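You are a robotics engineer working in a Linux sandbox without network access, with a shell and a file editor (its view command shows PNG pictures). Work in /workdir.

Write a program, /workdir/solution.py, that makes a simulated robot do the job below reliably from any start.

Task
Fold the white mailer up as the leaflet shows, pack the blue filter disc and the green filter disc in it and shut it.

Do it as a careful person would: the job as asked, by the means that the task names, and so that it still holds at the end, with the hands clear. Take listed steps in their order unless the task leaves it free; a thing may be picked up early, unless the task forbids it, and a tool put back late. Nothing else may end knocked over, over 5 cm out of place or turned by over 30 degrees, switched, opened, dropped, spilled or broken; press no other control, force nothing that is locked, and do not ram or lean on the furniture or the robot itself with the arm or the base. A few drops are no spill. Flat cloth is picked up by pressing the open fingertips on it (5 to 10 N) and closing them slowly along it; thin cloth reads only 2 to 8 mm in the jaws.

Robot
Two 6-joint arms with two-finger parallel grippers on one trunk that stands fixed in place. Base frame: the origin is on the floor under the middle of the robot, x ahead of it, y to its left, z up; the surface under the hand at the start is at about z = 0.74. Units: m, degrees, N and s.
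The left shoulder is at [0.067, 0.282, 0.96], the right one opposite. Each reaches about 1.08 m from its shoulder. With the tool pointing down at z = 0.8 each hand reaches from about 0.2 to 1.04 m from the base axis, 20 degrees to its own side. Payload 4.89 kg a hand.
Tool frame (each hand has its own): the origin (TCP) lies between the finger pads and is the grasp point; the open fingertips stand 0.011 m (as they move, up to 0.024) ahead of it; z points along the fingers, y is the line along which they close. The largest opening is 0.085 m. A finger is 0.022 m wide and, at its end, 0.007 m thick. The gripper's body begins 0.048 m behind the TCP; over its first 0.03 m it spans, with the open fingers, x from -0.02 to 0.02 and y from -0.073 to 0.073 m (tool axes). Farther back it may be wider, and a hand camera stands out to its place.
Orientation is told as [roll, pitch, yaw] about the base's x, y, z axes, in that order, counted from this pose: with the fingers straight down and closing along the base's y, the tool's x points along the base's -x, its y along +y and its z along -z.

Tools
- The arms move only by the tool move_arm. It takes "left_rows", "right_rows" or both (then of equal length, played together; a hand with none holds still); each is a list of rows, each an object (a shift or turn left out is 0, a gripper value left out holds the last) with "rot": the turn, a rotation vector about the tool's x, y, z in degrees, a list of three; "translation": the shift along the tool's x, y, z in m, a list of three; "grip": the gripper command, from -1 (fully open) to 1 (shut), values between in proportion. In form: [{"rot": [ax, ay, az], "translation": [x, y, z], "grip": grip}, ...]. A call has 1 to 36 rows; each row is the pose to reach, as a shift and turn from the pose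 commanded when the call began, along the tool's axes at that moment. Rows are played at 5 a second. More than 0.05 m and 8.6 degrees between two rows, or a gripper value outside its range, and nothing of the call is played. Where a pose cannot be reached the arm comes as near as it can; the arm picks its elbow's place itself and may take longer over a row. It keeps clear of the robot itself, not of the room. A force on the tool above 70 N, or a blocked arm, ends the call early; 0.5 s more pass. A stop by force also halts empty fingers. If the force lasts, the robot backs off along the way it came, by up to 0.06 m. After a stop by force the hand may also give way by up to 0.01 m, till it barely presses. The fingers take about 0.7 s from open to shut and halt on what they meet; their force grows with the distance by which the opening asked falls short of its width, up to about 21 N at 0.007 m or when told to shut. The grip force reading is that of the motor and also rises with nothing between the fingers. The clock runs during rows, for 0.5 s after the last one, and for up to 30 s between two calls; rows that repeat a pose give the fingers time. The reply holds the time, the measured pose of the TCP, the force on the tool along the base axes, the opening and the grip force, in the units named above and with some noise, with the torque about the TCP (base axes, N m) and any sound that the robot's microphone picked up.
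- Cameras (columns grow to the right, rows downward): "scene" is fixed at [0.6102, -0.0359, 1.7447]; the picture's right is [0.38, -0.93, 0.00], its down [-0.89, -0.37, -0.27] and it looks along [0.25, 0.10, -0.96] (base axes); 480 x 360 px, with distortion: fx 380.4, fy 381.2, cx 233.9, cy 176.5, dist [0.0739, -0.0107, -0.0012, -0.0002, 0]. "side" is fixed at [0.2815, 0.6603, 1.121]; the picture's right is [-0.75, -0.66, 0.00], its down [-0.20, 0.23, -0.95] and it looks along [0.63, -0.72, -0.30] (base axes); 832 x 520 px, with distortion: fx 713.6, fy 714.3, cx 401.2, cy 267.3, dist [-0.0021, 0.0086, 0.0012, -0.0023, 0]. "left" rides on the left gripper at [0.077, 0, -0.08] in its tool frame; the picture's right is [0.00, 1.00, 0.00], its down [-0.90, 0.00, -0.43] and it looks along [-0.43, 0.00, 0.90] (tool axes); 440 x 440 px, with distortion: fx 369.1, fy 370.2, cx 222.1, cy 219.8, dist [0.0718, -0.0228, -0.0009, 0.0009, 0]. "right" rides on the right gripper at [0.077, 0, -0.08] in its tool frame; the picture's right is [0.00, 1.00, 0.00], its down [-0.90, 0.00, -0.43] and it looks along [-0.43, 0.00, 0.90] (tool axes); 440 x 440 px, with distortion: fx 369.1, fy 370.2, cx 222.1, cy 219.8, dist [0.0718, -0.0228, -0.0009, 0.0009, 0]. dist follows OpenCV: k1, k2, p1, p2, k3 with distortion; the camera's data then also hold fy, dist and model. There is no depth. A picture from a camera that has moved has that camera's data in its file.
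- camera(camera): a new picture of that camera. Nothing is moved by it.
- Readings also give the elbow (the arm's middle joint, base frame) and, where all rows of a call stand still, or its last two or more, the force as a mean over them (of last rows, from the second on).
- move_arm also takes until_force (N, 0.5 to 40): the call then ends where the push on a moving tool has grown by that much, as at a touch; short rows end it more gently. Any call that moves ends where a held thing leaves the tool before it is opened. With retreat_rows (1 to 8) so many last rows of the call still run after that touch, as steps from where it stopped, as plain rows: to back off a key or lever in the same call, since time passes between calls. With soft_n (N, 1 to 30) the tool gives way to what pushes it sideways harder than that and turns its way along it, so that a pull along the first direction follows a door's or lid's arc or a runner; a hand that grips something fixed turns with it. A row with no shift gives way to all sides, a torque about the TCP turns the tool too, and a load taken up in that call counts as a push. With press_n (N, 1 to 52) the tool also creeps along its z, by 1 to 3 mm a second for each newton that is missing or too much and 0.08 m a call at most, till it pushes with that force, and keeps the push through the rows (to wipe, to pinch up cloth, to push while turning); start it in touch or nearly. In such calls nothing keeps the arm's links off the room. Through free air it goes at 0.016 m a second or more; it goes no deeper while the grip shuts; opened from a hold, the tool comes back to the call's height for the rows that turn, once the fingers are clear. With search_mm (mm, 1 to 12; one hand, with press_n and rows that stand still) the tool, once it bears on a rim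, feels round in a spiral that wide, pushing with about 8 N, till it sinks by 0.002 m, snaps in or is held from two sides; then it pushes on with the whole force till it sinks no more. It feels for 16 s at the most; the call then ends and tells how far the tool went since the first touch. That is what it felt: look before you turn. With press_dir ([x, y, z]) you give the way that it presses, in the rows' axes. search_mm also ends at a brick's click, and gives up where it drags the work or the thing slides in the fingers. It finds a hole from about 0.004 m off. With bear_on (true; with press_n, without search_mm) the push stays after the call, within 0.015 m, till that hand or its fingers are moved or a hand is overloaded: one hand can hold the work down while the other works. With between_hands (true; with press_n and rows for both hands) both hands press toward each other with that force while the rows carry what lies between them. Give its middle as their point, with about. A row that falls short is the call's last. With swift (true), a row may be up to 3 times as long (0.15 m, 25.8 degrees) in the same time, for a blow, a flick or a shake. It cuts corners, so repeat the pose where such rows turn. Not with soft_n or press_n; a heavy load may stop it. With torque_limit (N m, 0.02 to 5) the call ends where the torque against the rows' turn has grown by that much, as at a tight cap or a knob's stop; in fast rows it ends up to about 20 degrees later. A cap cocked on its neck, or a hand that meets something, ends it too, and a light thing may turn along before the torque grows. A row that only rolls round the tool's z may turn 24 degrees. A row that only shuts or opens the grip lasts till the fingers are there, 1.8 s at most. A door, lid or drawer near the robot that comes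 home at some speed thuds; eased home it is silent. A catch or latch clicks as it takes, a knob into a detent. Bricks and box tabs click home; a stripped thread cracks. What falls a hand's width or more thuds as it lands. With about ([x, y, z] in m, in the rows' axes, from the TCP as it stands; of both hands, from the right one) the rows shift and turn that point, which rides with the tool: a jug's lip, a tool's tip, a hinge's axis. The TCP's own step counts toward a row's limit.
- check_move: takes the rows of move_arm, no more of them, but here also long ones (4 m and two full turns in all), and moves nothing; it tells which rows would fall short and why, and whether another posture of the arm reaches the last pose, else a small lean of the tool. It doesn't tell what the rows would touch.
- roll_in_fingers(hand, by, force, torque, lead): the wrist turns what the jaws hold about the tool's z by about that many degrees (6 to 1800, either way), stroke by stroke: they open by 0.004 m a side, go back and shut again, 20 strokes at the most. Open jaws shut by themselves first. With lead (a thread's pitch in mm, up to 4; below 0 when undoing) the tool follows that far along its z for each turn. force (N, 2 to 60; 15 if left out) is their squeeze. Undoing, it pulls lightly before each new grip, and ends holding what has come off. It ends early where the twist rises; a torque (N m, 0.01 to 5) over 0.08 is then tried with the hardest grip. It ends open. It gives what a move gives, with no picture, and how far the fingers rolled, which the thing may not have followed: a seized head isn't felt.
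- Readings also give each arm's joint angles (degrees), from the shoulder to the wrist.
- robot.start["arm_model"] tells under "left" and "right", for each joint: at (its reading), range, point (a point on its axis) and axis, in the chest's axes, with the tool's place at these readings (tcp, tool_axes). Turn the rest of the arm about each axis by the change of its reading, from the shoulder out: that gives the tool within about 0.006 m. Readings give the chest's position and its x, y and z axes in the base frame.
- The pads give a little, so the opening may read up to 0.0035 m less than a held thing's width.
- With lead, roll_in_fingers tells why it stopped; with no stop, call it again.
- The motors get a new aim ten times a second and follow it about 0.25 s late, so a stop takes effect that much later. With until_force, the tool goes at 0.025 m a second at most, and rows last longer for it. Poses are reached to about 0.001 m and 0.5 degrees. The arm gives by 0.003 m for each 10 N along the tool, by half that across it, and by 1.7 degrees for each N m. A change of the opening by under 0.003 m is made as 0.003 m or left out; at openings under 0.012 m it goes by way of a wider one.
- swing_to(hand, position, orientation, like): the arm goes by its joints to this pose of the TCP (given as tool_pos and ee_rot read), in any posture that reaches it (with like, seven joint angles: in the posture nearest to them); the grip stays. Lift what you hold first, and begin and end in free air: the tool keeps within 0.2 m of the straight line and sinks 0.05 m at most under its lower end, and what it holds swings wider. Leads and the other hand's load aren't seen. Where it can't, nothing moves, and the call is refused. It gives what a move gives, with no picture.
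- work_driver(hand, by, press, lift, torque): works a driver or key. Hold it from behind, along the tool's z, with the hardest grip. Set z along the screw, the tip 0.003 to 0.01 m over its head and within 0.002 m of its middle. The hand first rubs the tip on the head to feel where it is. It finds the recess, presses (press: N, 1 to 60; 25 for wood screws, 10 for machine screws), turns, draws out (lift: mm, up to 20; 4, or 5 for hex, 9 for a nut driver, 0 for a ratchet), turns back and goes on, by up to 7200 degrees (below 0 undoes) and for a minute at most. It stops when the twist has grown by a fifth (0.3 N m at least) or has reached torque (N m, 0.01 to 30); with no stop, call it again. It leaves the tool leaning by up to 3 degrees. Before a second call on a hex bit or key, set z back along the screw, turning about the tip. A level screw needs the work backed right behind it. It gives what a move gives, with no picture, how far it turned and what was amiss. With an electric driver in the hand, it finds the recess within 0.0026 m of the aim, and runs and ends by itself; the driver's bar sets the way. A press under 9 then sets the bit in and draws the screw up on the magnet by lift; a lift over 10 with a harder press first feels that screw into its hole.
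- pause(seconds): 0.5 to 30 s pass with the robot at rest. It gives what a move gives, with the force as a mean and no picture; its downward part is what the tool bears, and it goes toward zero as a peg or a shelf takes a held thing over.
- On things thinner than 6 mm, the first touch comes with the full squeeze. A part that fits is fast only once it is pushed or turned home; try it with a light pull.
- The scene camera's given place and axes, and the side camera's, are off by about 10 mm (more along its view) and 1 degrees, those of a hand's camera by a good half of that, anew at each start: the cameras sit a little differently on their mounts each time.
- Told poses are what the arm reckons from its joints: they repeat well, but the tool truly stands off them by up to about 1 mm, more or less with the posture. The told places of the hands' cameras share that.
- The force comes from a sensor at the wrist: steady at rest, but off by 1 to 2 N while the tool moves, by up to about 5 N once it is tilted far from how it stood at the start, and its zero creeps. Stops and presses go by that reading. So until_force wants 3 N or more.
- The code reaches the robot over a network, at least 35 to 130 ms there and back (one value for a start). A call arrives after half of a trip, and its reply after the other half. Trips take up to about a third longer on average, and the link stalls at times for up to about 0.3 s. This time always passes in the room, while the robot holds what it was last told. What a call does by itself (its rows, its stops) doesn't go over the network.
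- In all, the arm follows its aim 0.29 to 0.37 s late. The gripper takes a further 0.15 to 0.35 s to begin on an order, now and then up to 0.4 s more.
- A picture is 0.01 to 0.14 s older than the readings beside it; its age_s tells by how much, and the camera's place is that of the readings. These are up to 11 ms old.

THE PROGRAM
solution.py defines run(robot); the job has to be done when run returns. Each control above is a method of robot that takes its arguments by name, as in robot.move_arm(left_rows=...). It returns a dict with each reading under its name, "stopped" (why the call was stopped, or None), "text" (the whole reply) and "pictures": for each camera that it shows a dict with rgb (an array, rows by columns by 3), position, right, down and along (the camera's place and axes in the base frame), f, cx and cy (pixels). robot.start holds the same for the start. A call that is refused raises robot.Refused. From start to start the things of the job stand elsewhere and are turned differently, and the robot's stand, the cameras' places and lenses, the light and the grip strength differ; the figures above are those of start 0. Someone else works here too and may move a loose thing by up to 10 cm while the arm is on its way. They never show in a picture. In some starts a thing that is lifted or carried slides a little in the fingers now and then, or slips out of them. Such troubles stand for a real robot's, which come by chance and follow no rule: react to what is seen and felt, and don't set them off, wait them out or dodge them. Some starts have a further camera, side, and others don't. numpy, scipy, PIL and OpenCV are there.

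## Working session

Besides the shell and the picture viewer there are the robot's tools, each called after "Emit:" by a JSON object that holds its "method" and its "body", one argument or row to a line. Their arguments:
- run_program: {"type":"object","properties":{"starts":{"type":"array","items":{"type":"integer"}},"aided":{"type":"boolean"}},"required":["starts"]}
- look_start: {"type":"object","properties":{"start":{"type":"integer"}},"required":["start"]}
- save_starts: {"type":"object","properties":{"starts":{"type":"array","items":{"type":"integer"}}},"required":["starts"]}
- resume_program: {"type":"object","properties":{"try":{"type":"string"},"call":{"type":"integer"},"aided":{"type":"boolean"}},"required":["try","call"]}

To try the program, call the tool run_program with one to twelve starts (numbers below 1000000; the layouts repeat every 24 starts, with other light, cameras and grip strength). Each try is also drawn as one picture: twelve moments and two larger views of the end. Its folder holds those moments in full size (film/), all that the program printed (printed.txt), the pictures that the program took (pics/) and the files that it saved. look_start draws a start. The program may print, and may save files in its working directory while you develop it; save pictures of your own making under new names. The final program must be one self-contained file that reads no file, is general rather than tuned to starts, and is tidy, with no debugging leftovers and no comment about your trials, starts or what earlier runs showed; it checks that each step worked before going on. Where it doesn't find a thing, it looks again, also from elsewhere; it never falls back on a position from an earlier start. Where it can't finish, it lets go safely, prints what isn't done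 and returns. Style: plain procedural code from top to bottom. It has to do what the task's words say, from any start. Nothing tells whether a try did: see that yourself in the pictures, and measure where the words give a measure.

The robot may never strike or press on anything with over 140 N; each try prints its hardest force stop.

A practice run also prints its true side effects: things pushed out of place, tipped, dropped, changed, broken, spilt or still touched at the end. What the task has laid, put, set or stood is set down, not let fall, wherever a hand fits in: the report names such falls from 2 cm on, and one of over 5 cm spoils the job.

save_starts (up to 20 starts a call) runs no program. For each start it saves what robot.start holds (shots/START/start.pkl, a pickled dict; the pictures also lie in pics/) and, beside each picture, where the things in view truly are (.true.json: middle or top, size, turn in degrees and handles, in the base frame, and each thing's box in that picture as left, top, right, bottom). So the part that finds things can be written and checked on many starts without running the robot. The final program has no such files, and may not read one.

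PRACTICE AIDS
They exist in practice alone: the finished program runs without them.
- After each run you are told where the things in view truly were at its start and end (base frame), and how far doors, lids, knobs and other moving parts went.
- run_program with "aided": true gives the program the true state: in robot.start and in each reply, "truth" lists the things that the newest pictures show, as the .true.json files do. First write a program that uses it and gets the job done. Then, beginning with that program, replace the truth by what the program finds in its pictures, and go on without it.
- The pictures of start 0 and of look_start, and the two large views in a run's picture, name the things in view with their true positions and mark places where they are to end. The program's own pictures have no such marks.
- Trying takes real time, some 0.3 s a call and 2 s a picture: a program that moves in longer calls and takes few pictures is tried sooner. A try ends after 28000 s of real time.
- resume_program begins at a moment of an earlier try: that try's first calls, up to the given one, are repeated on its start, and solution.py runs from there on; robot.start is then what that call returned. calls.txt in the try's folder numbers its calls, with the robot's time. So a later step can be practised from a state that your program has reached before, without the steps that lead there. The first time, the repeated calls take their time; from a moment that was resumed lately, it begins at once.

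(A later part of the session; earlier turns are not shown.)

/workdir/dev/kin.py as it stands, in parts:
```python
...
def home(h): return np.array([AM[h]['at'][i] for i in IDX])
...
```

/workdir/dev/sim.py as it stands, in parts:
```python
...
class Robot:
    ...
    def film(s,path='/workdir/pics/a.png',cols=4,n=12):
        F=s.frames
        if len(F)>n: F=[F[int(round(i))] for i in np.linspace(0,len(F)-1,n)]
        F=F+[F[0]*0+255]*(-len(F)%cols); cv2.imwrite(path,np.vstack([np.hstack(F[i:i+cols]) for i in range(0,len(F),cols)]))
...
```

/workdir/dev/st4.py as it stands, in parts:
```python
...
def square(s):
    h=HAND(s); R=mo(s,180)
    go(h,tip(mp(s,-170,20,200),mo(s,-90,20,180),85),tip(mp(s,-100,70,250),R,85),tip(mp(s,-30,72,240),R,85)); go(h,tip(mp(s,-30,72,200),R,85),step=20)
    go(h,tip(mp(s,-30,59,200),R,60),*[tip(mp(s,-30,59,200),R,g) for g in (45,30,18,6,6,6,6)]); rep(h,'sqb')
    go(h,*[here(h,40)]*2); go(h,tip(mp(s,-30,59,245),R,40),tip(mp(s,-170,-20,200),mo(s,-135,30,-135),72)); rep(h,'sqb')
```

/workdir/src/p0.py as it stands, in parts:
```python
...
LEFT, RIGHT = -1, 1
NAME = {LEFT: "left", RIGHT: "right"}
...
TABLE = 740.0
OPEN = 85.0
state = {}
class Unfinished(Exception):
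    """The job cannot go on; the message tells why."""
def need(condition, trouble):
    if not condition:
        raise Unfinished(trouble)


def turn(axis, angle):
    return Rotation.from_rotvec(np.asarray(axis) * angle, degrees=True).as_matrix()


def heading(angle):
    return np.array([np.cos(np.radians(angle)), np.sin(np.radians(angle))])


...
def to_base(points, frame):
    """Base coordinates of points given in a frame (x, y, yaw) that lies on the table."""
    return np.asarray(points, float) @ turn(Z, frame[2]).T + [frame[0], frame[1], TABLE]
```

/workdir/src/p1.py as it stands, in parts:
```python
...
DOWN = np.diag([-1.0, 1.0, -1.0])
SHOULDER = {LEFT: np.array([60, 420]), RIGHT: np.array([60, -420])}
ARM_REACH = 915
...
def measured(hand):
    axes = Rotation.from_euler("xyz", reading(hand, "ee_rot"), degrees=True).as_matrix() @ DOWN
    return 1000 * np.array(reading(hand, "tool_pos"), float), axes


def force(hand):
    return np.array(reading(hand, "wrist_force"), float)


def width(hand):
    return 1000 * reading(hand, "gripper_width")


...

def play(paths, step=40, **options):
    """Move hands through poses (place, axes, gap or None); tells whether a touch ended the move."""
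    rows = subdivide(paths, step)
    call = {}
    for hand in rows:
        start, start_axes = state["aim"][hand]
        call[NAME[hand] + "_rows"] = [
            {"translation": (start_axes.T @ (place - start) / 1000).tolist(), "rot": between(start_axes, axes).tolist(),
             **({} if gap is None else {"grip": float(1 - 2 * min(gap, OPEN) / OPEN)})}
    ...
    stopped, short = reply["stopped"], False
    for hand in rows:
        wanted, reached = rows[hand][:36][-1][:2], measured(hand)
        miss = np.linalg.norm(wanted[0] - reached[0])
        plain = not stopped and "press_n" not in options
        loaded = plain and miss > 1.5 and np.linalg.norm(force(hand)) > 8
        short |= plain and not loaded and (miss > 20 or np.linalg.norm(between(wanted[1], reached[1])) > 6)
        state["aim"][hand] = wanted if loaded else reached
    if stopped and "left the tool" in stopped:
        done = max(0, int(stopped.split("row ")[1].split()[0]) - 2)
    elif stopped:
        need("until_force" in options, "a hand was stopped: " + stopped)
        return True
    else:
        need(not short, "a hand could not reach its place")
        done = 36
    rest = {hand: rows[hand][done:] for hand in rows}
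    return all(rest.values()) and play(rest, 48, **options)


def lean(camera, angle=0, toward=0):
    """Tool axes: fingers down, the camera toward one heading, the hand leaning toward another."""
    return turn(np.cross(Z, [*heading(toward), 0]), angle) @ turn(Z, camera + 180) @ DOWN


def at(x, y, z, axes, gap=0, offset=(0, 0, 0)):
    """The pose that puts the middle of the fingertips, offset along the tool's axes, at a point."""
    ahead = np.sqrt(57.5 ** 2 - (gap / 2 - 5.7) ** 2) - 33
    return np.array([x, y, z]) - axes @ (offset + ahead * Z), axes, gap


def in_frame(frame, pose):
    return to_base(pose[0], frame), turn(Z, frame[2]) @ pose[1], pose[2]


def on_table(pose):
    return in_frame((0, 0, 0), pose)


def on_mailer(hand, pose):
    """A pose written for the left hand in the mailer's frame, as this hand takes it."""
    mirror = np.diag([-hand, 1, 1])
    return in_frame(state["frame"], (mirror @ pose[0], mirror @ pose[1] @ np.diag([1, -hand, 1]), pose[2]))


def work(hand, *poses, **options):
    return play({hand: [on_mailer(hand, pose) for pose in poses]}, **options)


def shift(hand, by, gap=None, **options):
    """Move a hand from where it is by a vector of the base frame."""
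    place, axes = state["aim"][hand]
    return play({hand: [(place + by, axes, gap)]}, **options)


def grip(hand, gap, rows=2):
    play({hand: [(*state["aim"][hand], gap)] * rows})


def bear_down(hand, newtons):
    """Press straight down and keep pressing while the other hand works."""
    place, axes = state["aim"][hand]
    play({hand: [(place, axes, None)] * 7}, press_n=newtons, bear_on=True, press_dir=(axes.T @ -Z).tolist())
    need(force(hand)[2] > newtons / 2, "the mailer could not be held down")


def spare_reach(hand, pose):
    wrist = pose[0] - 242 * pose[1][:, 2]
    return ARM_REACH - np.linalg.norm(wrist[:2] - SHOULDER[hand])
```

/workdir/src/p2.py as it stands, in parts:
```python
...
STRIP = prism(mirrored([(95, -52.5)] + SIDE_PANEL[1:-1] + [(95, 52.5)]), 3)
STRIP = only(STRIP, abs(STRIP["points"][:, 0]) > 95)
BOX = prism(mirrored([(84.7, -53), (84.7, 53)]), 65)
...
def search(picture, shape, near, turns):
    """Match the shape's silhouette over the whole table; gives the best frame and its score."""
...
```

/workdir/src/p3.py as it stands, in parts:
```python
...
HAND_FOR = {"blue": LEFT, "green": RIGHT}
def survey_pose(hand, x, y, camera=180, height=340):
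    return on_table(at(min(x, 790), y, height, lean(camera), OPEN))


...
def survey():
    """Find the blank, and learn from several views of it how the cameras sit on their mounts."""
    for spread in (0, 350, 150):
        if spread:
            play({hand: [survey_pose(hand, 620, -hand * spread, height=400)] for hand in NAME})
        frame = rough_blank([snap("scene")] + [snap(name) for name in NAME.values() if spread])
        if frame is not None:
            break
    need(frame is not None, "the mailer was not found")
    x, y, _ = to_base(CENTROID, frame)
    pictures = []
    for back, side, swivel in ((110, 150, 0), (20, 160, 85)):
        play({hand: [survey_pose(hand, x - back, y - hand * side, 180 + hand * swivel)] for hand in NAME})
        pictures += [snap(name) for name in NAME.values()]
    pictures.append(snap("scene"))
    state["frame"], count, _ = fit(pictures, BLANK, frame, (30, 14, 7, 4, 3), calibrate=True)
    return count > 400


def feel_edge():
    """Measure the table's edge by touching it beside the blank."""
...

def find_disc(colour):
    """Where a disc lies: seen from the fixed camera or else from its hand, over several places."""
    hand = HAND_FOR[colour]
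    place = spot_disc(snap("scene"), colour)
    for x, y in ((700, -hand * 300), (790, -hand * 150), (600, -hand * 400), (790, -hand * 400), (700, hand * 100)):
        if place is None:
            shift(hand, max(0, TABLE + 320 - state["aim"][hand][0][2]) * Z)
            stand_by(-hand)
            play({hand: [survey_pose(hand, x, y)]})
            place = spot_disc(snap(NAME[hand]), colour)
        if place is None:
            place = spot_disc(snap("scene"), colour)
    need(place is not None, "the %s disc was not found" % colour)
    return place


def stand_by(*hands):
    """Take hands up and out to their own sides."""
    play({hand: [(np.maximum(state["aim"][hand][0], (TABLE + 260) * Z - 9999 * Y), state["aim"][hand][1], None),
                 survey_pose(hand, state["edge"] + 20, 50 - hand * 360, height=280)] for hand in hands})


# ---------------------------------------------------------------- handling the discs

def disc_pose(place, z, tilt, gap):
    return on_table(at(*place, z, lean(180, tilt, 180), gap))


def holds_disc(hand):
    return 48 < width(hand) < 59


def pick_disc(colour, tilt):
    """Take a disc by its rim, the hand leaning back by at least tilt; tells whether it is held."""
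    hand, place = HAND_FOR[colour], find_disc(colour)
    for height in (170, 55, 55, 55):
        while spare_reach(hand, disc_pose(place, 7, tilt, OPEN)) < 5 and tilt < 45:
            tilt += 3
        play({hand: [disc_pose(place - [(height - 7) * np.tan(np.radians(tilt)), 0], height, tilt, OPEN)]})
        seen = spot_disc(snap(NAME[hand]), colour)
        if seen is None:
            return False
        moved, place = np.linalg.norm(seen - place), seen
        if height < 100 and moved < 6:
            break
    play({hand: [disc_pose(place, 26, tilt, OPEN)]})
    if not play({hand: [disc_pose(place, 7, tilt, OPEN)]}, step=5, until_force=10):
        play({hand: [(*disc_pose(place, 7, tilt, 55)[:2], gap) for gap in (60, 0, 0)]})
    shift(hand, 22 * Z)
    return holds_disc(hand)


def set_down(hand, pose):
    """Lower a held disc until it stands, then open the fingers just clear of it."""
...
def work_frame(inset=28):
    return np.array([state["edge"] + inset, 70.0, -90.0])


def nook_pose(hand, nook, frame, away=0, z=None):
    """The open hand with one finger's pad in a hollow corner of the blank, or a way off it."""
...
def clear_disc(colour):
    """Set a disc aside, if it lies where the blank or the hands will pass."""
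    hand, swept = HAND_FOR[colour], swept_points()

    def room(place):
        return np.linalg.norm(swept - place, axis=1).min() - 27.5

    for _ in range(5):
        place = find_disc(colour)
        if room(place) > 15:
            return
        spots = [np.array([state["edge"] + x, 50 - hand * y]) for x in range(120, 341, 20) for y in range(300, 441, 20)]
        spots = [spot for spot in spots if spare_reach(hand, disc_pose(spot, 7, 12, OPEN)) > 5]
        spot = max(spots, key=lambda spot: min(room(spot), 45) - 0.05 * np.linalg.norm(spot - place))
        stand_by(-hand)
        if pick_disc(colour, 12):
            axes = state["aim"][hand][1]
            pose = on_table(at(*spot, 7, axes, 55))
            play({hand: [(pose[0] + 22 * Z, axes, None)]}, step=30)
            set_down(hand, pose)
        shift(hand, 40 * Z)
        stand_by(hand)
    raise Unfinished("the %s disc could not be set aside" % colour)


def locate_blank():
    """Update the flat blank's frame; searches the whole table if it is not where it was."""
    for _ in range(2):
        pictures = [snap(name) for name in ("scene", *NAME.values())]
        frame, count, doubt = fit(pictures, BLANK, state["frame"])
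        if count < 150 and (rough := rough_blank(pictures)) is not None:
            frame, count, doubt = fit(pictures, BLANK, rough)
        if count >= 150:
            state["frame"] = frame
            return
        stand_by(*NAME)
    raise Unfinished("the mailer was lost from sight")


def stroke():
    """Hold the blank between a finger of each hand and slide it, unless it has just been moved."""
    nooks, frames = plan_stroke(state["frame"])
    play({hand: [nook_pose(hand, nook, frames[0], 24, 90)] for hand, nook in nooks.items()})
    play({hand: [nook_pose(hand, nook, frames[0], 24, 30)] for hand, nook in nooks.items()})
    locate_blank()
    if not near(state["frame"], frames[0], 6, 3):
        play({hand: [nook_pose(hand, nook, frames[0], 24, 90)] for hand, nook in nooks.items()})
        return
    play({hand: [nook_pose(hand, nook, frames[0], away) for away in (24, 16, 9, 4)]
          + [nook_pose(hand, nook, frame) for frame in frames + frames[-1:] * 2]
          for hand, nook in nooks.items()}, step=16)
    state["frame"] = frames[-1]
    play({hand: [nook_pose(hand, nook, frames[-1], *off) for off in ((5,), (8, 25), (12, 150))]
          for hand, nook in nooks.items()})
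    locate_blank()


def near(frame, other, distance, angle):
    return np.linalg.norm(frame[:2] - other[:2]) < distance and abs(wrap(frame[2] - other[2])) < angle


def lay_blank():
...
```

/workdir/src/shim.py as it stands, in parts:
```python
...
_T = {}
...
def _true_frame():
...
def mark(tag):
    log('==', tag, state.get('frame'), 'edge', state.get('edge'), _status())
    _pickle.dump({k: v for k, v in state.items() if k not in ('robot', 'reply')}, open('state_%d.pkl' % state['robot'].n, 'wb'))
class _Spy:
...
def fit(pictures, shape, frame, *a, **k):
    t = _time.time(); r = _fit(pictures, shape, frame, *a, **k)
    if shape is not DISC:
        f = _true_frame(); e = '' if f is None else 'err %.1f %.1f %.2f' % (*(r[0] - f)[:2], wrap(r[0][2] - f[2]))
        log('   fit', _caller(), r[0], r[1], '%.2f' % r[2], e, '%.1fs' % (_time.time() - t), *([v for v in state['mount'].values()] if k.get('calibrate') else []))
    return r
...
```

```bash
cd /workdir/src; python - <<'EOF'
s=open('p1.py').read()
s=s.replace('SHOULDER = {LEFT: np.array([60, 420]), RIGHT: np.array([60, -420])}','SHOULDER = {LEFT: np.array([60, 420, 960]), RIGHT: np.array([60, -420, 960])}')
a=s.index('def spare_reach')
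s=s[:a]+'''def stretch(hand, pose):
    """The line from the shoulder to the wrist."""
    return pose[0] - 242 * pose[1][:, 2] - SHOULDER[hand]


def spare_reach(hand, pose):
    return ARM_REACH - np.linalg.norm(stretch(hand, pose))


def within_reach(hand, pose):
    """A pose in free air, drawn in level toward the shoulder as far as the arm's length demands."""
    line = stretch(hand, pose)
    part = min(1, np.sqrt((ARM_REACH - 25) ** 2 - line[2] ** 2) / np.linalg.norm(line[:2]))
    return pose[0] - (1 - part) * line * [1, 1, 0], pose[1], pose[2]


def raised(hand, height):
    """The hand's pose, taken up to at least this height over the table."""
    place, axes = state["aim"][hand]
    return within_reach(hand, (place + max(0, TABLE + height - place[2]) * Z, axes, None))


'''
open('p1.py','w').write(s)
s=open('p3.py').read()
s=s.replace('return on_table(at(min(x, 790), y, height, lean(camera), OPEN))','return within_reach(hand, on_table(at(x, y, height, lean(camera), OPEN)))')
a=s.index('def find_disc'); b=s.index('# ---------------------------------------------------------------- handling')
s=s[:a]+'''def stand_by(*hands):
    """Take hands up and out to their own sides."""
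    play({hand: [raised(hand, 240), survey_pose(hand, state["edge"] + 20, 50 - hand * 360, height=280)]
          for hand in hands})


def note_discs(pictures):
    """Remember where these pictures show the discs; the last picture that shows one counts."""
    for picture in pictures:
        for colour in HAND_FOR:
            if (place := spot_disc(picture, colour)) is not None:
                state["disc"][colour] = place


def find_disc(colour):
    """Where a disc lies. If that is not known, its hand looks for it over several places."""
    hand = HAND_FOR[colour]
    for x, y in ((680, 300), (780, 150), (560, 400), (780, 400), (700, -100), (560, 100)):
        if colour not in state["disc"]:
            stand_by(-hand)
            play({hand: [raised(hand, 280), survey_pose(hand, x, -hand * y)]})
            note_discs([snap("scene"), snap(NAME[hand])])
    need(colour in state["disc"], "the %s disc was not found" % colour)
    return state["disc"][colour]


'''+s[b:]
s=s.replace('''calibrate=True)
''','''calibrate=True)
    note_discs(pictures[::-1])
''')
s=s.replace('''    hand, place = HAND_FOR[colour], find_disc(colour)
    for height in (170, 55, 55, 55):''','''    hand, place = HAND_FOR[colour], find_disc(colour)
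    del state["disc"][colour]
    for height in (170, 55, 55, 55):''')
s=s.replace('''        play({hand: [disc_pose(place - [(height - 7) * np.tan(np.radians(tilt)), 0], height, tilt, OPEN)]})
''','''        above = disc_pose(place - [(height - 7) * np.tan(np.radians(tilt)), 0], height, tilt, OPEN)
        play({hand: [within_reach(hand, above)]})
''')
s=s.replace('''    shift(hand, 22 * Z)
    return holds_disc(hand)
''','''    shift(hand, 16 * Z)
    return holds_disc(hand)


def carry(hand, *poses):
    """Move a held disc; stops at once if it slips out, and tells whether it is still held."""
    play({hand: [(place, axes, None) for place, axes, _ in poses]}, step=30, carrying=True)
    return holds_disc(hand)
''')
s=s.replace('''            play({hand: [(pose[0] + 22 * Z, axes, None)]}, step=30)
            set_down(hand, pose)
        shift(hand, 40 * Z)
        stand_by(hand)
''','''            if carry(hand, (pose[0] + 16 * Z, axes, None)) and set_down(hand, pose):
                state["disc"][colour] = spot
        shift(hand, 40 * Z)
        stand_by(hand)
''')
s=s.replace('''            state["frame"] = frame
            return
''','''            state["frame"] = frame
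            return pictures
''')
s=s.replace('''    play({hand: [nook_pose(hand, nook, frames[-1], *off) for off in ((5,), (8, 25), (12, 150))]
          for hand, nook in nooks.items()})
    locate_blank()
''','''    play({hand: [nook_pose(hand, nook, frames[-1], 5), nook_pose(hand, nook, frames[-1], 8, 25),
                 within_reach(hand, nook_pose(hand, nook, frames[-1], 12, 150))] for hand, nook in nooks.items()})
    note_discs(locate_blank())
''')
s=s.replace('''    play({hand: [nook_pose(hand, nook, frames[0], 24, 90)] for hand, nook in nooks.items()})
    play({hand: [nook_pose(hand, nook, frames[0], 24, 30)] for hand, nook in nooks.items()})
    locate_blank()
    if not near(state["frame"], frames[0], 6, 3):
        play({hand: [nook_pose(hand, nook, frames[0], 24, 90)] for hand, nook in nooks.items()})
        return
''','''    above = {hand: [within_reach(hand, nook_pose(hand, nook, frames[0], 24, 90))] for hand, nook in nooks.items()}
    play(above)
    play({hand: [nook_pose(hand, nook, frames[0], 24, 30)] for hand, nook in nooks.items()})
    locate_blank()
    if not near(state["frame"], frames[0], 6, 3):
        play(above)
        return
''')
open('p3.py','w').write(s)
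s=open('p1.py').read()
s=s.replace('def play(paths, step=40, **options):','def play(paths, step=40, carrying=False, **options):')
s=s.replace('''    if stopped and "left the tool" in stopped:
''','''    if stopped and "left the tool" in stopped:
        if carrying:
            return True
''').replace('play(rest, 48, **options)','play(rest, 48, carrying, **options)')
open('p1.py','w').write(s)
EOF
cat > p4.py <<'EOF'
# ---------------------------------------------------------------- folding the walls

LOOKING = at(-160, -10, 175, lean(180))


def look(shape, hands=(LEFT, RIGHT)):
    """Look at the mailer from above its ends and update its frame; gives the pictures."""
    for _ in range(3):
        play({hand: [on_mailer(hand, LOOKING)] for hand in hands})
        pictures = [snap(NAME[hand]) for hand in hands]
        frame, count, doubt = fit(pictures, shape, state["frame"])
        if count >= 25 and doubt < 1.5:
            state["frame"] = frame
            return pictures
        stand_by(*hands)
        frame, score = search(snap("scene"), shape, state["frame"], np.arange(-45, 46, 3))
        if np.linalg.norm(frame[:2] - state["frame"][:2]) < 150:
            state["frame"] = frame
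    raise Unfinished("the mailer was lost from sight")


def on_wall(side, angle, radius, x, axes, depth=13, offset=(0, 0, 0)):
    """The fingertips a depth outside the back (side 1) or front (-1) wall, raised to an angle."""
    c, s = heading(angle)
    return at(x, side * (51.5 + radius * c + depth * s), 1.5 + radius * s - depth * c, axes, 0, offset)


def press_to(hand, pose, most=58):
    """Go to a pose against the card's spring, making up for the give of the arm."""
    work(hand, pose, step=5)
    for _ in range(3):
        short, push = on_mailer(hand, pose)[0] - measured(hand)[0], np.linalg.norm(force(hand))
        if np.linalg.norm(short) < 1.5 or push > most - 4:
            return
        shift(hand, short * min(1.3, (most - push) / 3.5 / np.linalg.norm(short)), step=3)


def hold_base(hand):
    axes = lean(180, 14, 205)
    work(hand, at(-50, -16, 120, axes), at(-32, -3, 55, axes), at(-25, 0, 22, axes))
    work(hand, at(-22, 1, 7, axes), step=10)
    bear_down(hand, 35)


def free_base(hand):
    axes = lean(180, 14, 205)
    shift(hand, 22 * Z, step=25)
    work(hand, at(-32, -3, 55, axes), at(-50, -16, 120, axes), LOOKING)


def hold_side_panel(hand):
    axes = lean(180, 15, 180)
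    work(hand, at(-165, 5, 30, axes))
    work(hand, at(-165, 5, 7, axes), step=10)
    bear_down(hand, 35)


def raise_back_wall():
    """Tip the blank over the table's edge, put a finger under its lid and lift that."""
    upright, level = lean(-90), lean(-90, 70, 180)
    play({RIGHT: [on_mailer(RIGHT, at(-25, -82, z, upright)) for z in (90, 10)],
          LEFT: [on_mailer(LEFT, at(x, 238, z, level)) for x, z in ((-120, 110), (-105, 45))]})
    work(RIGHT, at(-25, -80, -13, upright), step=6)
    work(LEFT, at(-45, 238, 42, level), step=20)
    work(RIGHT, at(-25, -82, 14, upright), step=5)
    work(RIGHT, at(-25, -70, 30, upright), at(-25, -5, 30, upright), step=25)
    work(RIGHT, at(-25, -5, 5, upright), step=6)
    bear_down(RIGHT, 30)
    work(LEFT, *[on_wall(1, angle, 187, -45, level) for angle in range(20, 91, 10)], step=35)
    work(LEFT, *[on_wall(1, angle, 187, -45, level) for angle in range(80, 29, -10)], at(-130, 200, 110, level),
         at(-150, 60, 170, lean(-90, 30, 180)))
    shift(RIGHT, 40 * Z, step=25)


def raise_front_wall():
    """Lift the front wall from below, where it overhangs the table."""
    axes = lean(-110, 42, -110)
    hold_side_panel(RIGHT)
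    work(LEFT, at(-110, -120, 110, axes), at(-50, -138, 30, axes), at(-50, -138, -15, axes), at(-50, -108, -28, axes))
    work(LEFT, *[on_wall(-1, angle, 46, -50, axes) for angle in range(0, 91, 10)], step=15)
    work(LEFT, *[on_wall(-1, angle, 46, -50, axes) for angle in (70, 50, 35)], at(-70, -130, 60, axes),
         at(-110, -110, 130, axes), step=30)
    shift(RIGHT, 40 * Z, step=25)


def crease_back_wall():
    """Fold the back wall over and press it down, so that it springs back to upright."""
    level, slanted, steep = lean(-90, 70, 180), lean(-120, 42, 150), lean(-120, 25, 150)
    hold_side_panel(RIGHT)
    work(LEFT, at(-160, 60, 170, lean(-90, 30, 180)), at(-140, 215, 120, level),
         on_wall(1, 22, 187, -110, level), on_wall(1, 22, 187, -45, level))
    work(LEFT, *[on_wall(1, angle, 187, -45, level) for angle in range(30, 131, 10)], step=35)
    work(LEFT, on_wall(1, 128, 150, -45, lean(-100, 60, 165)), on_wall(1, 126, 100, -45, slanted),
         on_wall(1, 124, 54, -30, slanted, 11), step=15)
    work(LEFT, *[at(-30, y, z, steep) for y, z in ((22, 47), (14, 42), (7, 35))], step=6)
    press_to(LEFT, at(-30, 2, 19, steep))
    work(LEFT, *[on_wall(1, *way, slanted, 14) for way in ((140, 48, -40), (115, 48, -50), (90, 50, -70), (70, 70, -110))],
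         at(-170, 110, 110, slanted), at(-190, 60, 175, slanted), step=25)
    shift(RIGHT, 40 * Z, step=25)


def crease_front_wall():
    """Fold the front wall over and press it down, so that it springs back to upright."""
    axes, corner = lean(-90, 45, -90), np.array([11, 0, 0])
    hold_side_panel(RIGHT)
    work(LEFT, at(-90, -140, 110, axes), at(45, -130, 50, axes), on_wall(-1, 30, 54, 45, axes, 14))
    work(LEFT, *[on_wall(-1, angle, radius, 45, axes, depth) for angle, radius, depth in
                 ((50, 55, 14), (70, 55, 13), (90, 54, 12), (110, 53, 11), (122, 52, 10))], step=12)
    work(LEFT, *[on_wall(-1, angle, 51, 45, axes, 1.5, corner) for angle in (130, 140, 150)], step=8)
    press_to(LEFT, on_wall(-1, 164, 51, 45, axes, 1.5, corner))
    work(LEFT, *[on_wall(-1, angle, 46, 45, axes, 14) for angle in (140, 115, 90, 75)], at(-60, -120, 100, axes), step=25)
    shift(RIGHT, 40 * Z, step=25)


def fold_ears(hand):
    """Sweep the two ears of one end inward and nearly onto their walls."""
    axes = lean(-90, 55, 180)
    hold_base(-hand)
    for side in (1, -1):
        def way(*points):
            return [at(x, side * y, z, axes) for x, y, z in points]

        work(hand, *way((-170, 60, 120), (-160, 110, 110), (-130, 112, 50), (-104, 104, 14)))
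        work(hand, *way(*[(x, y, 11) for x, y in ((-104, 85), (-107, 65), (-107, 45), (-100, 29), (-86, 21), (-70, 19),
                                                  (-57, 23), (-50, 29), (-49, 32), (-49, 32), (-49, 32))]), step=10)
        work(hand, *way((-52, 24, 11), (-72, 16, 11), (-92, 14, 14), (-125, 14, 40), (-160, 10, 90)), step=25)
    free_base(-hand)


# ---------------------------------------------------------------- rolling the side walls

def pinch_front_wall(hand):
    """Take the front wall, which squares it, and bring the box to where its ends overhang most."""
    axes = lean(180, 15, 180)
    work(hand, at(-62, -56, 120, axes, 45), at(-47, -54, 80, axes, 45), at(-42, -52, 32, axes, 45), step=30)
    work(hand, *[at(-42, -51.5, 32, axes, gap) for gap in (30, 15, 0, 0)])
    need(1.5 < width(hand) < 5, "the front wall could not be gripped")
    state["frame"] = work_frame(21)
    work(hand, at(-42, -51.5, 31.5, axes), step=5)


def free_front_wall(hand):
    grip(hand, 40)
    work(hand, at(-57, -52, 122, lean(180, 15, 180), 40), LOOKING, step=30)


def square_back_wall(hand):
    """Set the back wall upright by the tuck flap, which stands high above it."""
    axes = lean(180)
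    work(hand, at(-140, 20, 235, axes, OPEN), at(-100, 70, 250, axes, OPEN), at(-30, 72, 240, axes, OPEN))
    work(hand, at(-30, 72, 200, axes, OPEN), step=20)
    work(hand, *[at(-30, 59, 200, axes, gap) for gap in (60, 45, 30, 18, 6, 6, 6, 6)])
    grip(hand, 40)
    work(hand, at(-30, 59, 245, axes, 40), at(-170, -20, 200, lean(-135, 30, -135), 72))


def on_side_wall(z, gap):
    """The outer finger's pad on the outer face of the side wall."""
    return at(-84.7 + max(gap, 9.6) / 2, 0, z, lean(-90, 15, -90), gap)


def roll_side_wall(hand):
    """Scoop up the side panel, roll it over the ears and drive its tab home. Ends gripping it."""
    def inner_finger(x, y, z, tilt=55):
        return at(x, y, z, lean(-90, tilt, -90), 72, (0, -36, 0))

    beyond = state["edge"] - max(to_base([(hand * x, 0, 0) for x in (190, 265)], state["frame"])[:, 0]) - 10
    work(hand, inner_finger(-195, -100, 70), inner_finger(-195, -90, -22), inner_finger(-195, beyond, -24))
    work(hand, inner_finger(-195, beyond, 14), inner_finger(-192, -25, 22), step=10)
    work(hand, *[inner_finger(-83.2 - 108 * c - 9 * s, -25, 1.5 + 108 * s - 9 * c)
                 for c, s in map(heading, range(30, 91, 10))], step=20)
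    work(hand, inner_finger(-72, -20, 108, 48), inner_finger(-55, -14, 100, 40), inner_finger(-46, -10, 86, 35),
         inner_finger(-44, -8, 72, 28), inner_finger(-43, -5, 55, 22), inner_finger(-43, 0, 36, 15), step=7)
    state["clicked"] = False
    work(hand, at(-75, 0, 28, lean(-90, 15, -90), 50), *[on_side_wall(22, 36)] * 3, step=10)
    for z, gap in ((22, 30), (24, 24), (27, 19), (30, 14), (32, 0)):
        work(hand, on_side_wall(z, gap))
    need(8 < width(hand) < 12, "the %s side wall did not roll over" % NAME[hand])
    for z in (22, 14, 8, 4):
        if measured(hand)[0][2] > on_mailer(hand, on_side_wall(24, 0))[0][2] or not state["clicked"]:
            work(hand, on_side_wall(z, 0), step=3)
    shift(hand, measured(hand)[0] - state["aim"][hand][0] - 3 * Z)


def free_side_wall(hand):
    grip(hand, 36, 3)
    work(hand, at(-80, -22, 100, lean(-90, 15, -90), 36), step=20)
    work(hand, LOOKING)


def draw_box_in(hand):
    """With a side wall in the grip, bring the box wholly onto the table."""
    by = np.array([34, 50, 0])
    shift(hand, by + 2 * Z, step=10)
    state["frame"] = state["frame"] + by
    shift(hand, -3 * Z)


EOF
cat > p5.py <<'EOF'
# ---------------------------------------------------------------- packing

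def in_box(x, y, z, tilt, gap, swivel=0):
    """A pose in the mailer's frame, the same for either hand, leaning away from the lid."""
    return in_frame(state["frame"], at(x, y, z, lean(-90 + swivel, tilt, -90), gap))


def pack_disc(colour, x, y, tilt):
    """Set a disc down in the box; the gripper fits in only near its middle."""
    hand = HAND_FOR[colour]
    for _ in range(6):
        stand_by(-hand)
        if pick_disc(colour, tilt):
            slant = np.tan(np.radians(tilt))
            aside, over, down = (in_box(*place, tilt, 55) for place in
                                 ((hand * 170, -10, 92), (x, y - 82 * slant, 92), (x, y, 10)))
            low = (aside[0] - 69 * Z + hand * -40 * Y, aside[1], None)
            if carry(hand, low, aside, over, in_box(x, y - 16 * slant, 26, tilt, 55)) and set_down(hand, down):
                shift(hand, in_box(x, y - 24 * slant, 34, tilt, 61)[0] - down[0])
                return
        play({hand: [raised(hand, 130)]})
        stand_by(hand)
    raise Unfinished("the %s disc could not be packed" % colour)


def push_disc_aside(hand):
    """Slide the first disc into the front left corner, to make room for the second."""
    play({hand: [in_box(0, -3, 34, 10, 30), in_box(0, 0, 34, 8, 0), in_box(0, 0, 34, 8, 0),
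                 in_box(27, 18, 34, 14, 0, 25), in_box(27, 18, 11, 14, 0, 25)]}, step=15)
    play({hand: [in_box(-14, -7, 11, 8, 0, 25)]}, step=5)
    play({hand: [in_box(-8, -4, 14, 8, 0, 25), in_box(-8, -14, 100, 10, 0)]}, step=25)


def pack():
    pack_disc("blue", -9, 0, 12)
    push_disc_aside(LEFT)
    look(BOX)
    pack_disc("green", 9, 14, 20)
    play({RIGHT: [in_box(9, -20, 110, 20, 61)]}, step=25)
    look(BOX)


# ---------------------------------------------------------------- shutting

def pinch_side_wall(hand):
    """Hold the box by a side wall, from the front so that the lid has room."""
    axes = lean(-90, 45, -90)
    work(hand, at(-170, -90, 140, lean(-90, 30, -90), 36), at(-80, -55, 100, axes, 36))
    work(hand, at(-80, -16, 60, axes, 36), at(-80, 1, 43, axes, 36), step=20)
    work(hand, *[at(-80, 1, 44, axes)] * 2)
    need(8 < width(hand) < 12, "the box could not be held")
    shift(hand, -3 * Z)


def unpinch_side_wall(hand):
    axes = lean(-90, 45, -90)
    work(hand, at(-80, 1, 44, axes))
    grip(hand, 20)
    work(hand, at(-80, -17, 64, axes, 20), at(-82, -60, 92, axes, 20), at(-190, -90, 140, lean(-90, 30, -90), 20), step=25)


def on_lid(angle, along, out=0):
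    """The (y, z) of a point of the lid, which stands upright at angle 0 and is shut at 90."""
    c, s = heading(angle)
    return np.array([51.5 - along * s + out * c, 64.5 + along * c + out * s])


def on_flap(lid, flap, along, out=0):
    return on_lid(lid, 99.6) + on_lid(lid + flap, along, out) - on_lid(0, 0)


def crease_wing(hand):
    """Hook a wing round and pinch it flat onto the lid, so that it springs back to square."""
    axes = lean(0, 65, 180)

    def hook(x, y, gap=64, z=116):
        return at(x, y, z, axes, gap, (0, gap / 2, 0))

    work(hand, at(-190, 40, 150, lean(-45, 50, 180), 64), hook(-170, 85, z=140), hook(-112, 80))
    work(hand, hook(-112, 45), hook(-106, 25), hook(-92, 14), hook(-72, 12), hook(-54, 18), hook(-43, 24), step=8)
    work(hand, hook(-43, 26, 40), hook(-43, 32, 28), hook(-43, 39, 19), *[hook(-43, 45, 11)] * 5)
    work(hand, hook(-43, 34, 30), hook(-46, 22, 50), hook(-60, 14), hook(-80, 12), hook(-140, 12), step=12)
    work(hand, hook(-190, 12, z=150))


def crease_flap(hand):
    """Bend the tuck flap only so far that it will spring against the front wall and hold the lid."""
    def fork(angle, gap, x=-45):
        return at(x, *on_flap(-3, angle, 40) - [0, 0.27 * (x + 45)], lean(0, 75, 180) @ turn(Z, angle), gap)

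    work(hand, at(-190, 20, 210, lean(-45, 45, 180), 50), fork(0, 50, -130))
    work(hand, fork(0, 50), step=20)
    work(hand, *[fork(0, 10)] * 2)
    work(hand, *[fork(angle, 10) for angle in (128, 128, 128, 128)], *[fork(angle, 10) for angle in range(120, 63, -8)])
    work(hand, *[fork(64, 40)] * 2)
    work(hand, fork(64, 40, -140), step=25)


def roof(angle):
    """One fingertip on the lid, the other on the flap, which it keeps tucked under."""
    rear, front = on_lid(angle, 59.6, 1.5), on_flap(angle, 118, 29, 1.5)
    tilt = np.degrees(np.arctan2(*(rear - front)[::-1]))
    return at(-10, *(rear + front) / 2, lean(180, tilt, -90), np.linalg.norm(rear - front))


def behind_lid(angle, along, tilt):
    """The rear fingertip on the lid's outer face."""
    gap = roof(0)[2]
    return at(-10, *on_lid(angle, along, 1.5) - heading(tilt) * gap / 2, lean(180, tilt, -90), gap)


def shut_lid(hand):
    """Lower the lid with the flap tucked under; the other hand lets go once the wings are in."""
    gap = roof(0)[2]
    work(hand, at(-170, 10, 240, lean(-90, 30, 180), gap), at(-110, 50, 240, lean(180, 15, 150), gap),
         behind_lid(-14, 130, -20))
    work(hand, behind_lid(-12, 92, -25), step=15)
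    work(hand, behind_lid(-3, 75, -35), *map(roof, range(8, 27, 6)), step=6)
    unpinch_side_wall(-hand)
    work(hand, *map(roof, range(32, 69, 6)), roof(68), step=4)
    work(hand, behind_lid(72, 64, 5), *[behind_lid(angle, 68, -15) for angle in (76, 82, 88, 92, 92)], step=5)
    shift(hand, 30 * Z, step=8)
    shift(hand, 60 * Z)


EOF
python - <<'EOF'
s=open('p5.py').read()
s=s.replace("""    work(hand, *[fork(angle, 10) for angle in (128, 128, 128, 128)], *[fork(angle, 10) for angle in range(120, 63, -8)])
""","""    work(hand, *[fork(angle, 10) for angle in range(8, 129, 8)], *[fork(128, 10)] * 3)
    work(hand, *[fork(angle, 10) for angle in range(120, 63, -8)])
""")
open('p5.py','w').write(s)
EOF
cat > p9.py <<'EOF'
def begin(robot):
    cameras = ("scene", *NAME.values())
    state.update(robot=robot, reply=robot.start, clicked=False, disc={}, mount={name: np.zeros(6) for name in cameras},
                 white={name: np.array([185.0, 178.0, 166.0]) for name in cameras})
    state["aim"] = {hand: measured(hand) for hand in NAME}


STEPS = [lambda: (survey(), feel_edge(), lay_blank()),
         lambda: (raise_back_wall(), look(STRIP)),
         lambda: (raise_front_wall(), look(STRIP)),
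         lambda: (crease_back_wall(), look(STRIP)),
         lambda: (crease_front_wall(), look(STRIP)),
         lambda: (fold_ears(LEFT), look(STRIP)),
         lambda: (fold_ears(RIGHT), look(STRIP)),
         lambda: (pinch_front_wall(LEFT), square_back_wall(RIGHT), roll_side_wall(RIGHT), free_front_wall(LEFT),
                  roll_side_wall(LEFT), free_side_wall(RIGHT), draw_box_in(LEFT), free_side_wall(LEFT), look(BOX)),
         pack,
         lambda: (pinch_side_wall(LEFT), crease_wing(RIGHT), unpinch_side_wall(LEFT), look(BOX)),
         lambda: (pinch_side_wall(RIGHT), crease_flap(LEFT), crease_wing(LEFT), shut_lid(LEFT), look(BOX))]


def run(robot):
    begin(robot)
    for i, step in enumerate(STEPS):
        step()
        mark(i)
EOF
cat > /workdir/dev/t9.py <<'EOF'
import sys,mujoco,pickle,os; from sim import Robot
import glob
for f in sorted(glob.glob('/workdir/src/p[0-9].py')): exec(compile(open(f).read(),f,'exec'))
exec(open('/workdir/src/shim.py').read())
a,b=int(sys.argv[1]),int(sys.argv[2])
def look(shape,hands=(LEFT,RIGHT)):
    play({hand:[on_mailer(hand,LOOKING)] for hand in hands}); state['frame']=_true_frame()
def snap(c): return None
def spot_disc(p,c): return 1000*np.array(_T[c+' filter disc']['centre'][:2])
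def find_disc(c): state['disc'][c]=spot_disc(0,c); return state['disc'][c]
if a==1:
    rb=Robot(mu_pad=.55,o=(.648,.07),discs=((.85,.43),(.85,-.3))); state['echo']=1; begin(rb); state['edge']=620; state['frame']=_true_frame(); look(0)
else:
    st,rb,T=pickle.load(open(f'/tmp/n{a}.pkl','rb')); state.update(st); state['robot']=_Spy(rb); _T.clear(); _T.update(T)
rb.view=eval(sys.argv[3]) if len(sys.argv)>3 else (-30,25); rb.frames=[]
try:
  for i in range(a,b):
    STEPS[i](); print('== done',i); F=rb.frames; rb.frames=[]; pickle.dump(({k:v for k,v in state.items() if k!='robot'},rb,dict(_T)),open(f'/tmp/n{i+1}.pkl','wb')); rb.frames=F
finally: rb.film(n=12)
EOF
cd /workdir/dev; time python t9.py 1 11 > /tmp/o.txt 2>&1; grep -n "{\|==\|Error\|Unfin" /tmp/o.txt | sed 's/|.*  {/ {/' | cut -c1-250; tail -2 /tmp/o.txt | cut -c1-300
```

```text
13:== done 1
18:17 raise_front_wall:80 t33 L[-50 -65 48] F[-2 -2 -0] w-0.0  {'front_wall/leftfola': 3.7}
22:== done 2
26:24 crease_back_wall:90 t47 L[-45 230 59] F[0 0 -0] w-0.0  {'left/JOINT3': -20.0}
27:25 crease_back_wall:92 t49 L[-45 -59 153] F[0 1 0] w-0.0  {'left/JOINT3': -99.0, 'left/JOINT2': 127.0}
28:26 crease_back_wall:93 t52 L[-30 31 53] F[-1 2 3] w-0.0  {'left/JOINT2': 114.0, 'left/JOINT3': -64.0}
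29:27 crease_back_wall:95 t54 L[-30 7 35] F[-0 2 3] w-0.0  {'left/JOINT2': 120.0, 'left/JOINT3': -78.0}
30:28 press_to:30 t55 L[-30 1 19] F[0 -1 4] w-0.0  {'left/JOINT2': 122.0, 'left/JOINT3': -79.0}
31:29 crease_back_wall:97 t59 L[-190 60 174] F[-0 -0 0] w-0.0  {'left/JOINT2': 111.0, 'left/JOINT3': -44.0}
32:30 crease_back_wall:99 t59 R[166 5 46] F[0 0 0] w-0.0  {'left/JOINT3': -44.0}
33:31 look:7 t62 L[-160 -10 175] F[0 -0 0] w-0.0 R[160 -10 175] F[-0 -0 0] w-0.0  {'left/JOINT3': -87.0}
34:== done 3
35:32 hold_side_panel:53 t63 R[165 5 30] F[0 0 -0] w-0.0  {'left/JOINT3': -87.0}
36:33 hold_side_panel:54 t64 R[165 5 7] F[-0 0 -0] w-0.0  {'left/JOINT3': -87.0}
37:34 hold_side_panel:55 t66 R[166 5 6] F[-6 -0 35] w-0.0  {'left/JOINT3': -87.0}
38:35 crease_front_wall:106 t70 L[45 -105 16] F[0 0 -0] w-0.0  {'left/JOINT2': 160.0, 'left/JOINT3': -123.0}
39:36 crease_front_wall:107 t72 L[45 -32 51] F[0 0 -0] w-0.0  {'left/JOINT2': 150.0, 'left/JOINT3': -114.0}
40:37 crease_front_wall:109 t74 L[45 -0 36] F[-0 0 -0] w-0.0  {'left/JOINT2': 149.0, 'left/JOINT3': -109.0}
41:38 press_to:30 t75 L[45 5 25] F[-0 0 -0] w-0.0  {'left/JOINT2': 150.0, 'left/JOINT3': -108.0}
42:39 crease_front_wall:111 t77 L[-60 -120 100] F[-0 -0 0] w-0.0  {'left/JOINT2': 153.0, 'left/JOINT3': -136.0}
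43:40 crease_front_wall:112 t78 R[166 5 46] F[0 0 0] w-0.0  {'left/JOINT2': 153.0, 'left/JOINT3': -136.0}
44:41 look:7 t81 L[-160 -10 175] F[-0 0 0] w-0.0 R[160 -10 175] F[-0 -0 0] w-0.0  {'left/JOINT2': 112.0, 'left/JOINT3': -88.0}
45:== done 4
46:42 hold_base:40 t83 R[25 -0 22] F[-0 0 -0] w-0.0  {'left/JOINT3': -88.0}
47:43 hold_base:41 t83 R[22 1 7] F[-0 0 -0] w-0.0  {'left/JOINT3': -88.0}
48:44 hold_base:42 t85 R[23 1 6] F[-4 2 35] w-0.0  {'left/JOINT3': -88.0}
49:45 fold_ears:123 t89 L[-104 104 14] F[0 -0 -0] w-0.0  {'left/JOINT3': -71.0, 'left/JOINT2': 125.0}
50:46 fold_ears:124 t94 L[-49 32 11] F[-1 -1 0] w-0.0  {'left/JOINT2': 135.0, 'left/JOINT3': -88.0, 'lid/rightdrvb': 0.2}
51:47 fold_ears:126 t96 L[-160 10 90] F[-0 -0 0] w-0.0  {'left/JOINT2': 125.0, 'left/JOINT3': -88.0}
52:48 fold_ears:123 t98 L[-104 -104 14] F[0 0 -0] w-0.0  {'left/JOINT2': 144.0, 'left/JOINT3': -112.0}
53:49 fold_ears:124 t102 L[-49 -32 11] F[0 -0 -0] w-0.0  {'left/JOINT2': 140.0, 'left/JOINT3': -101.0}
54:50 fold_ears:126 t104 L[-160 -10 90] F[-0 0 0] w-0.0  {'left/JOINT2': 126.0, 'left/JOINT3': -92.0}
55:51 free_base:47 t104 R[23 1 28] F[0 -0 0] w-0.0  {'left/JOINT2': 126.0, 'left/JOINT3': -92.0}
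56:52 free_base:48 t106 R[160 -10 175] F[0 0 0] w-0.0  {'left/JOINT2': 126.0, 'left/JOINT3': -92.0}
57:53 look:7 t109 L[-160 -10 175] F[0 -0 0] w-0.0 R[160 -10 175] F[0 0 -0] w-0.0  {'left/JOINT2': 111.0, 'left/JOINT3': -88.0}
58:== done 5
59:54 hold_base:40 t111 L[-25 -0 22] F[0 0 -0] w-0.0  {'left/JOINT2': 130.0, 'left/JOINT3': -96.0}
60:55 hold_base:41 t111 L[-22 1 7] F[0 0 -0] w-0.0  {'left/JOINT2': 132.0, 'left/JOINT3': -96.0}
61:56 hold_base:42 t113 L[-23 1 6] F[4 2 35] w-0.0  {'left/JOINT2': 132.0, 'left/JOINT3': -96.0}
62:57 fold_ears:123 t117 R[104 104 14] F[-0 -0 -0] w-0.0  {'left/JOINT2': 132.0, 'left/JOINT3': -96.0, 'right/WALL': -0.44}
63:58 fold_ears:124 t122 R[49 32 11] F[1 -1 1] w-0.0  {'left/JOINT2': 132.0, 'left/JOINT3': -96.0, 'right_back_ear/rightfola': 0.6, 'lid/leftdrva': 0.1}
64:59 fold_ears:126 t124 R[160 10 90] F[0 -0 0] w-0.0  {'left/JOINT2': 132.0, 'left/JOINT3': -96.0}
65:60 fold_ears:123 t126 R[104 -104 14] F[-0 0 -0] w-0.0  {'left/JOINT2': 132.0, 'left/JOINT3': -96.0}
66:61 fold_ears:124 t130 R[49 -32 11] F[-0 -0 -0] w-0.0  {'left/JOINT2': 132.0, 'left/JOINT3': -96.0}
67:62 fold_ears:126 t132 R[160 -10 90] F[0 0 0] w-0.0  {'left/JOINT2': 132.0, 'left/JOINT3': -96.0}
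68:63 free_base:47 t132 L[-23 1 28] F[-0 -0 0] w-0.0  {'left/JOINT2': 130.0, 'left/JOINT3': -96.0}
69:64 free_base:48 t134 L[-160 -10 175] F[-0 0 0] w-0.0  {'left/JOINT2': 113.0, 'left/JOINT3': -88.0}
70:65 look:7 t137 L[-160 -10 175] F[-0 0 -0] w-0.0 R[160 -10 175] F[-0 -0 0] w-0.0  {'left/JOINT3': -88.0}
71:== done 6
72:66 pinch_front_wall:135 t139 L[-42 -52 32] F[0 0 -0] w45.1  {'left/JOINT2': 131.0, 'left/JOINT3': -102.0}
73:67 pinch_front_wall:136 t140 L[-42 -51 32] F[0 0 -0] w-0.0  {'left/JOINT2': 130.0, 'left/JOINT3': -102.0}
76:    STEPS[i](); print('== done',i); F=rb.frames; rb.frames=[]; pickle.dump(({k:v for k,v in state.items() if k!='robot'},rb,dict(_T)),open(f'/tmp/n{i+1}.pkl','wb')); rb.frames=F
85:    raise Unfinished(trouble)
86:Unfinished: the front wall could not be gripped
    raise Unfinished(trouble)
Unfinished: the front wall could not be gripped
real	0m23.434s
user	0m23.215s
sys	0m0.128s
```

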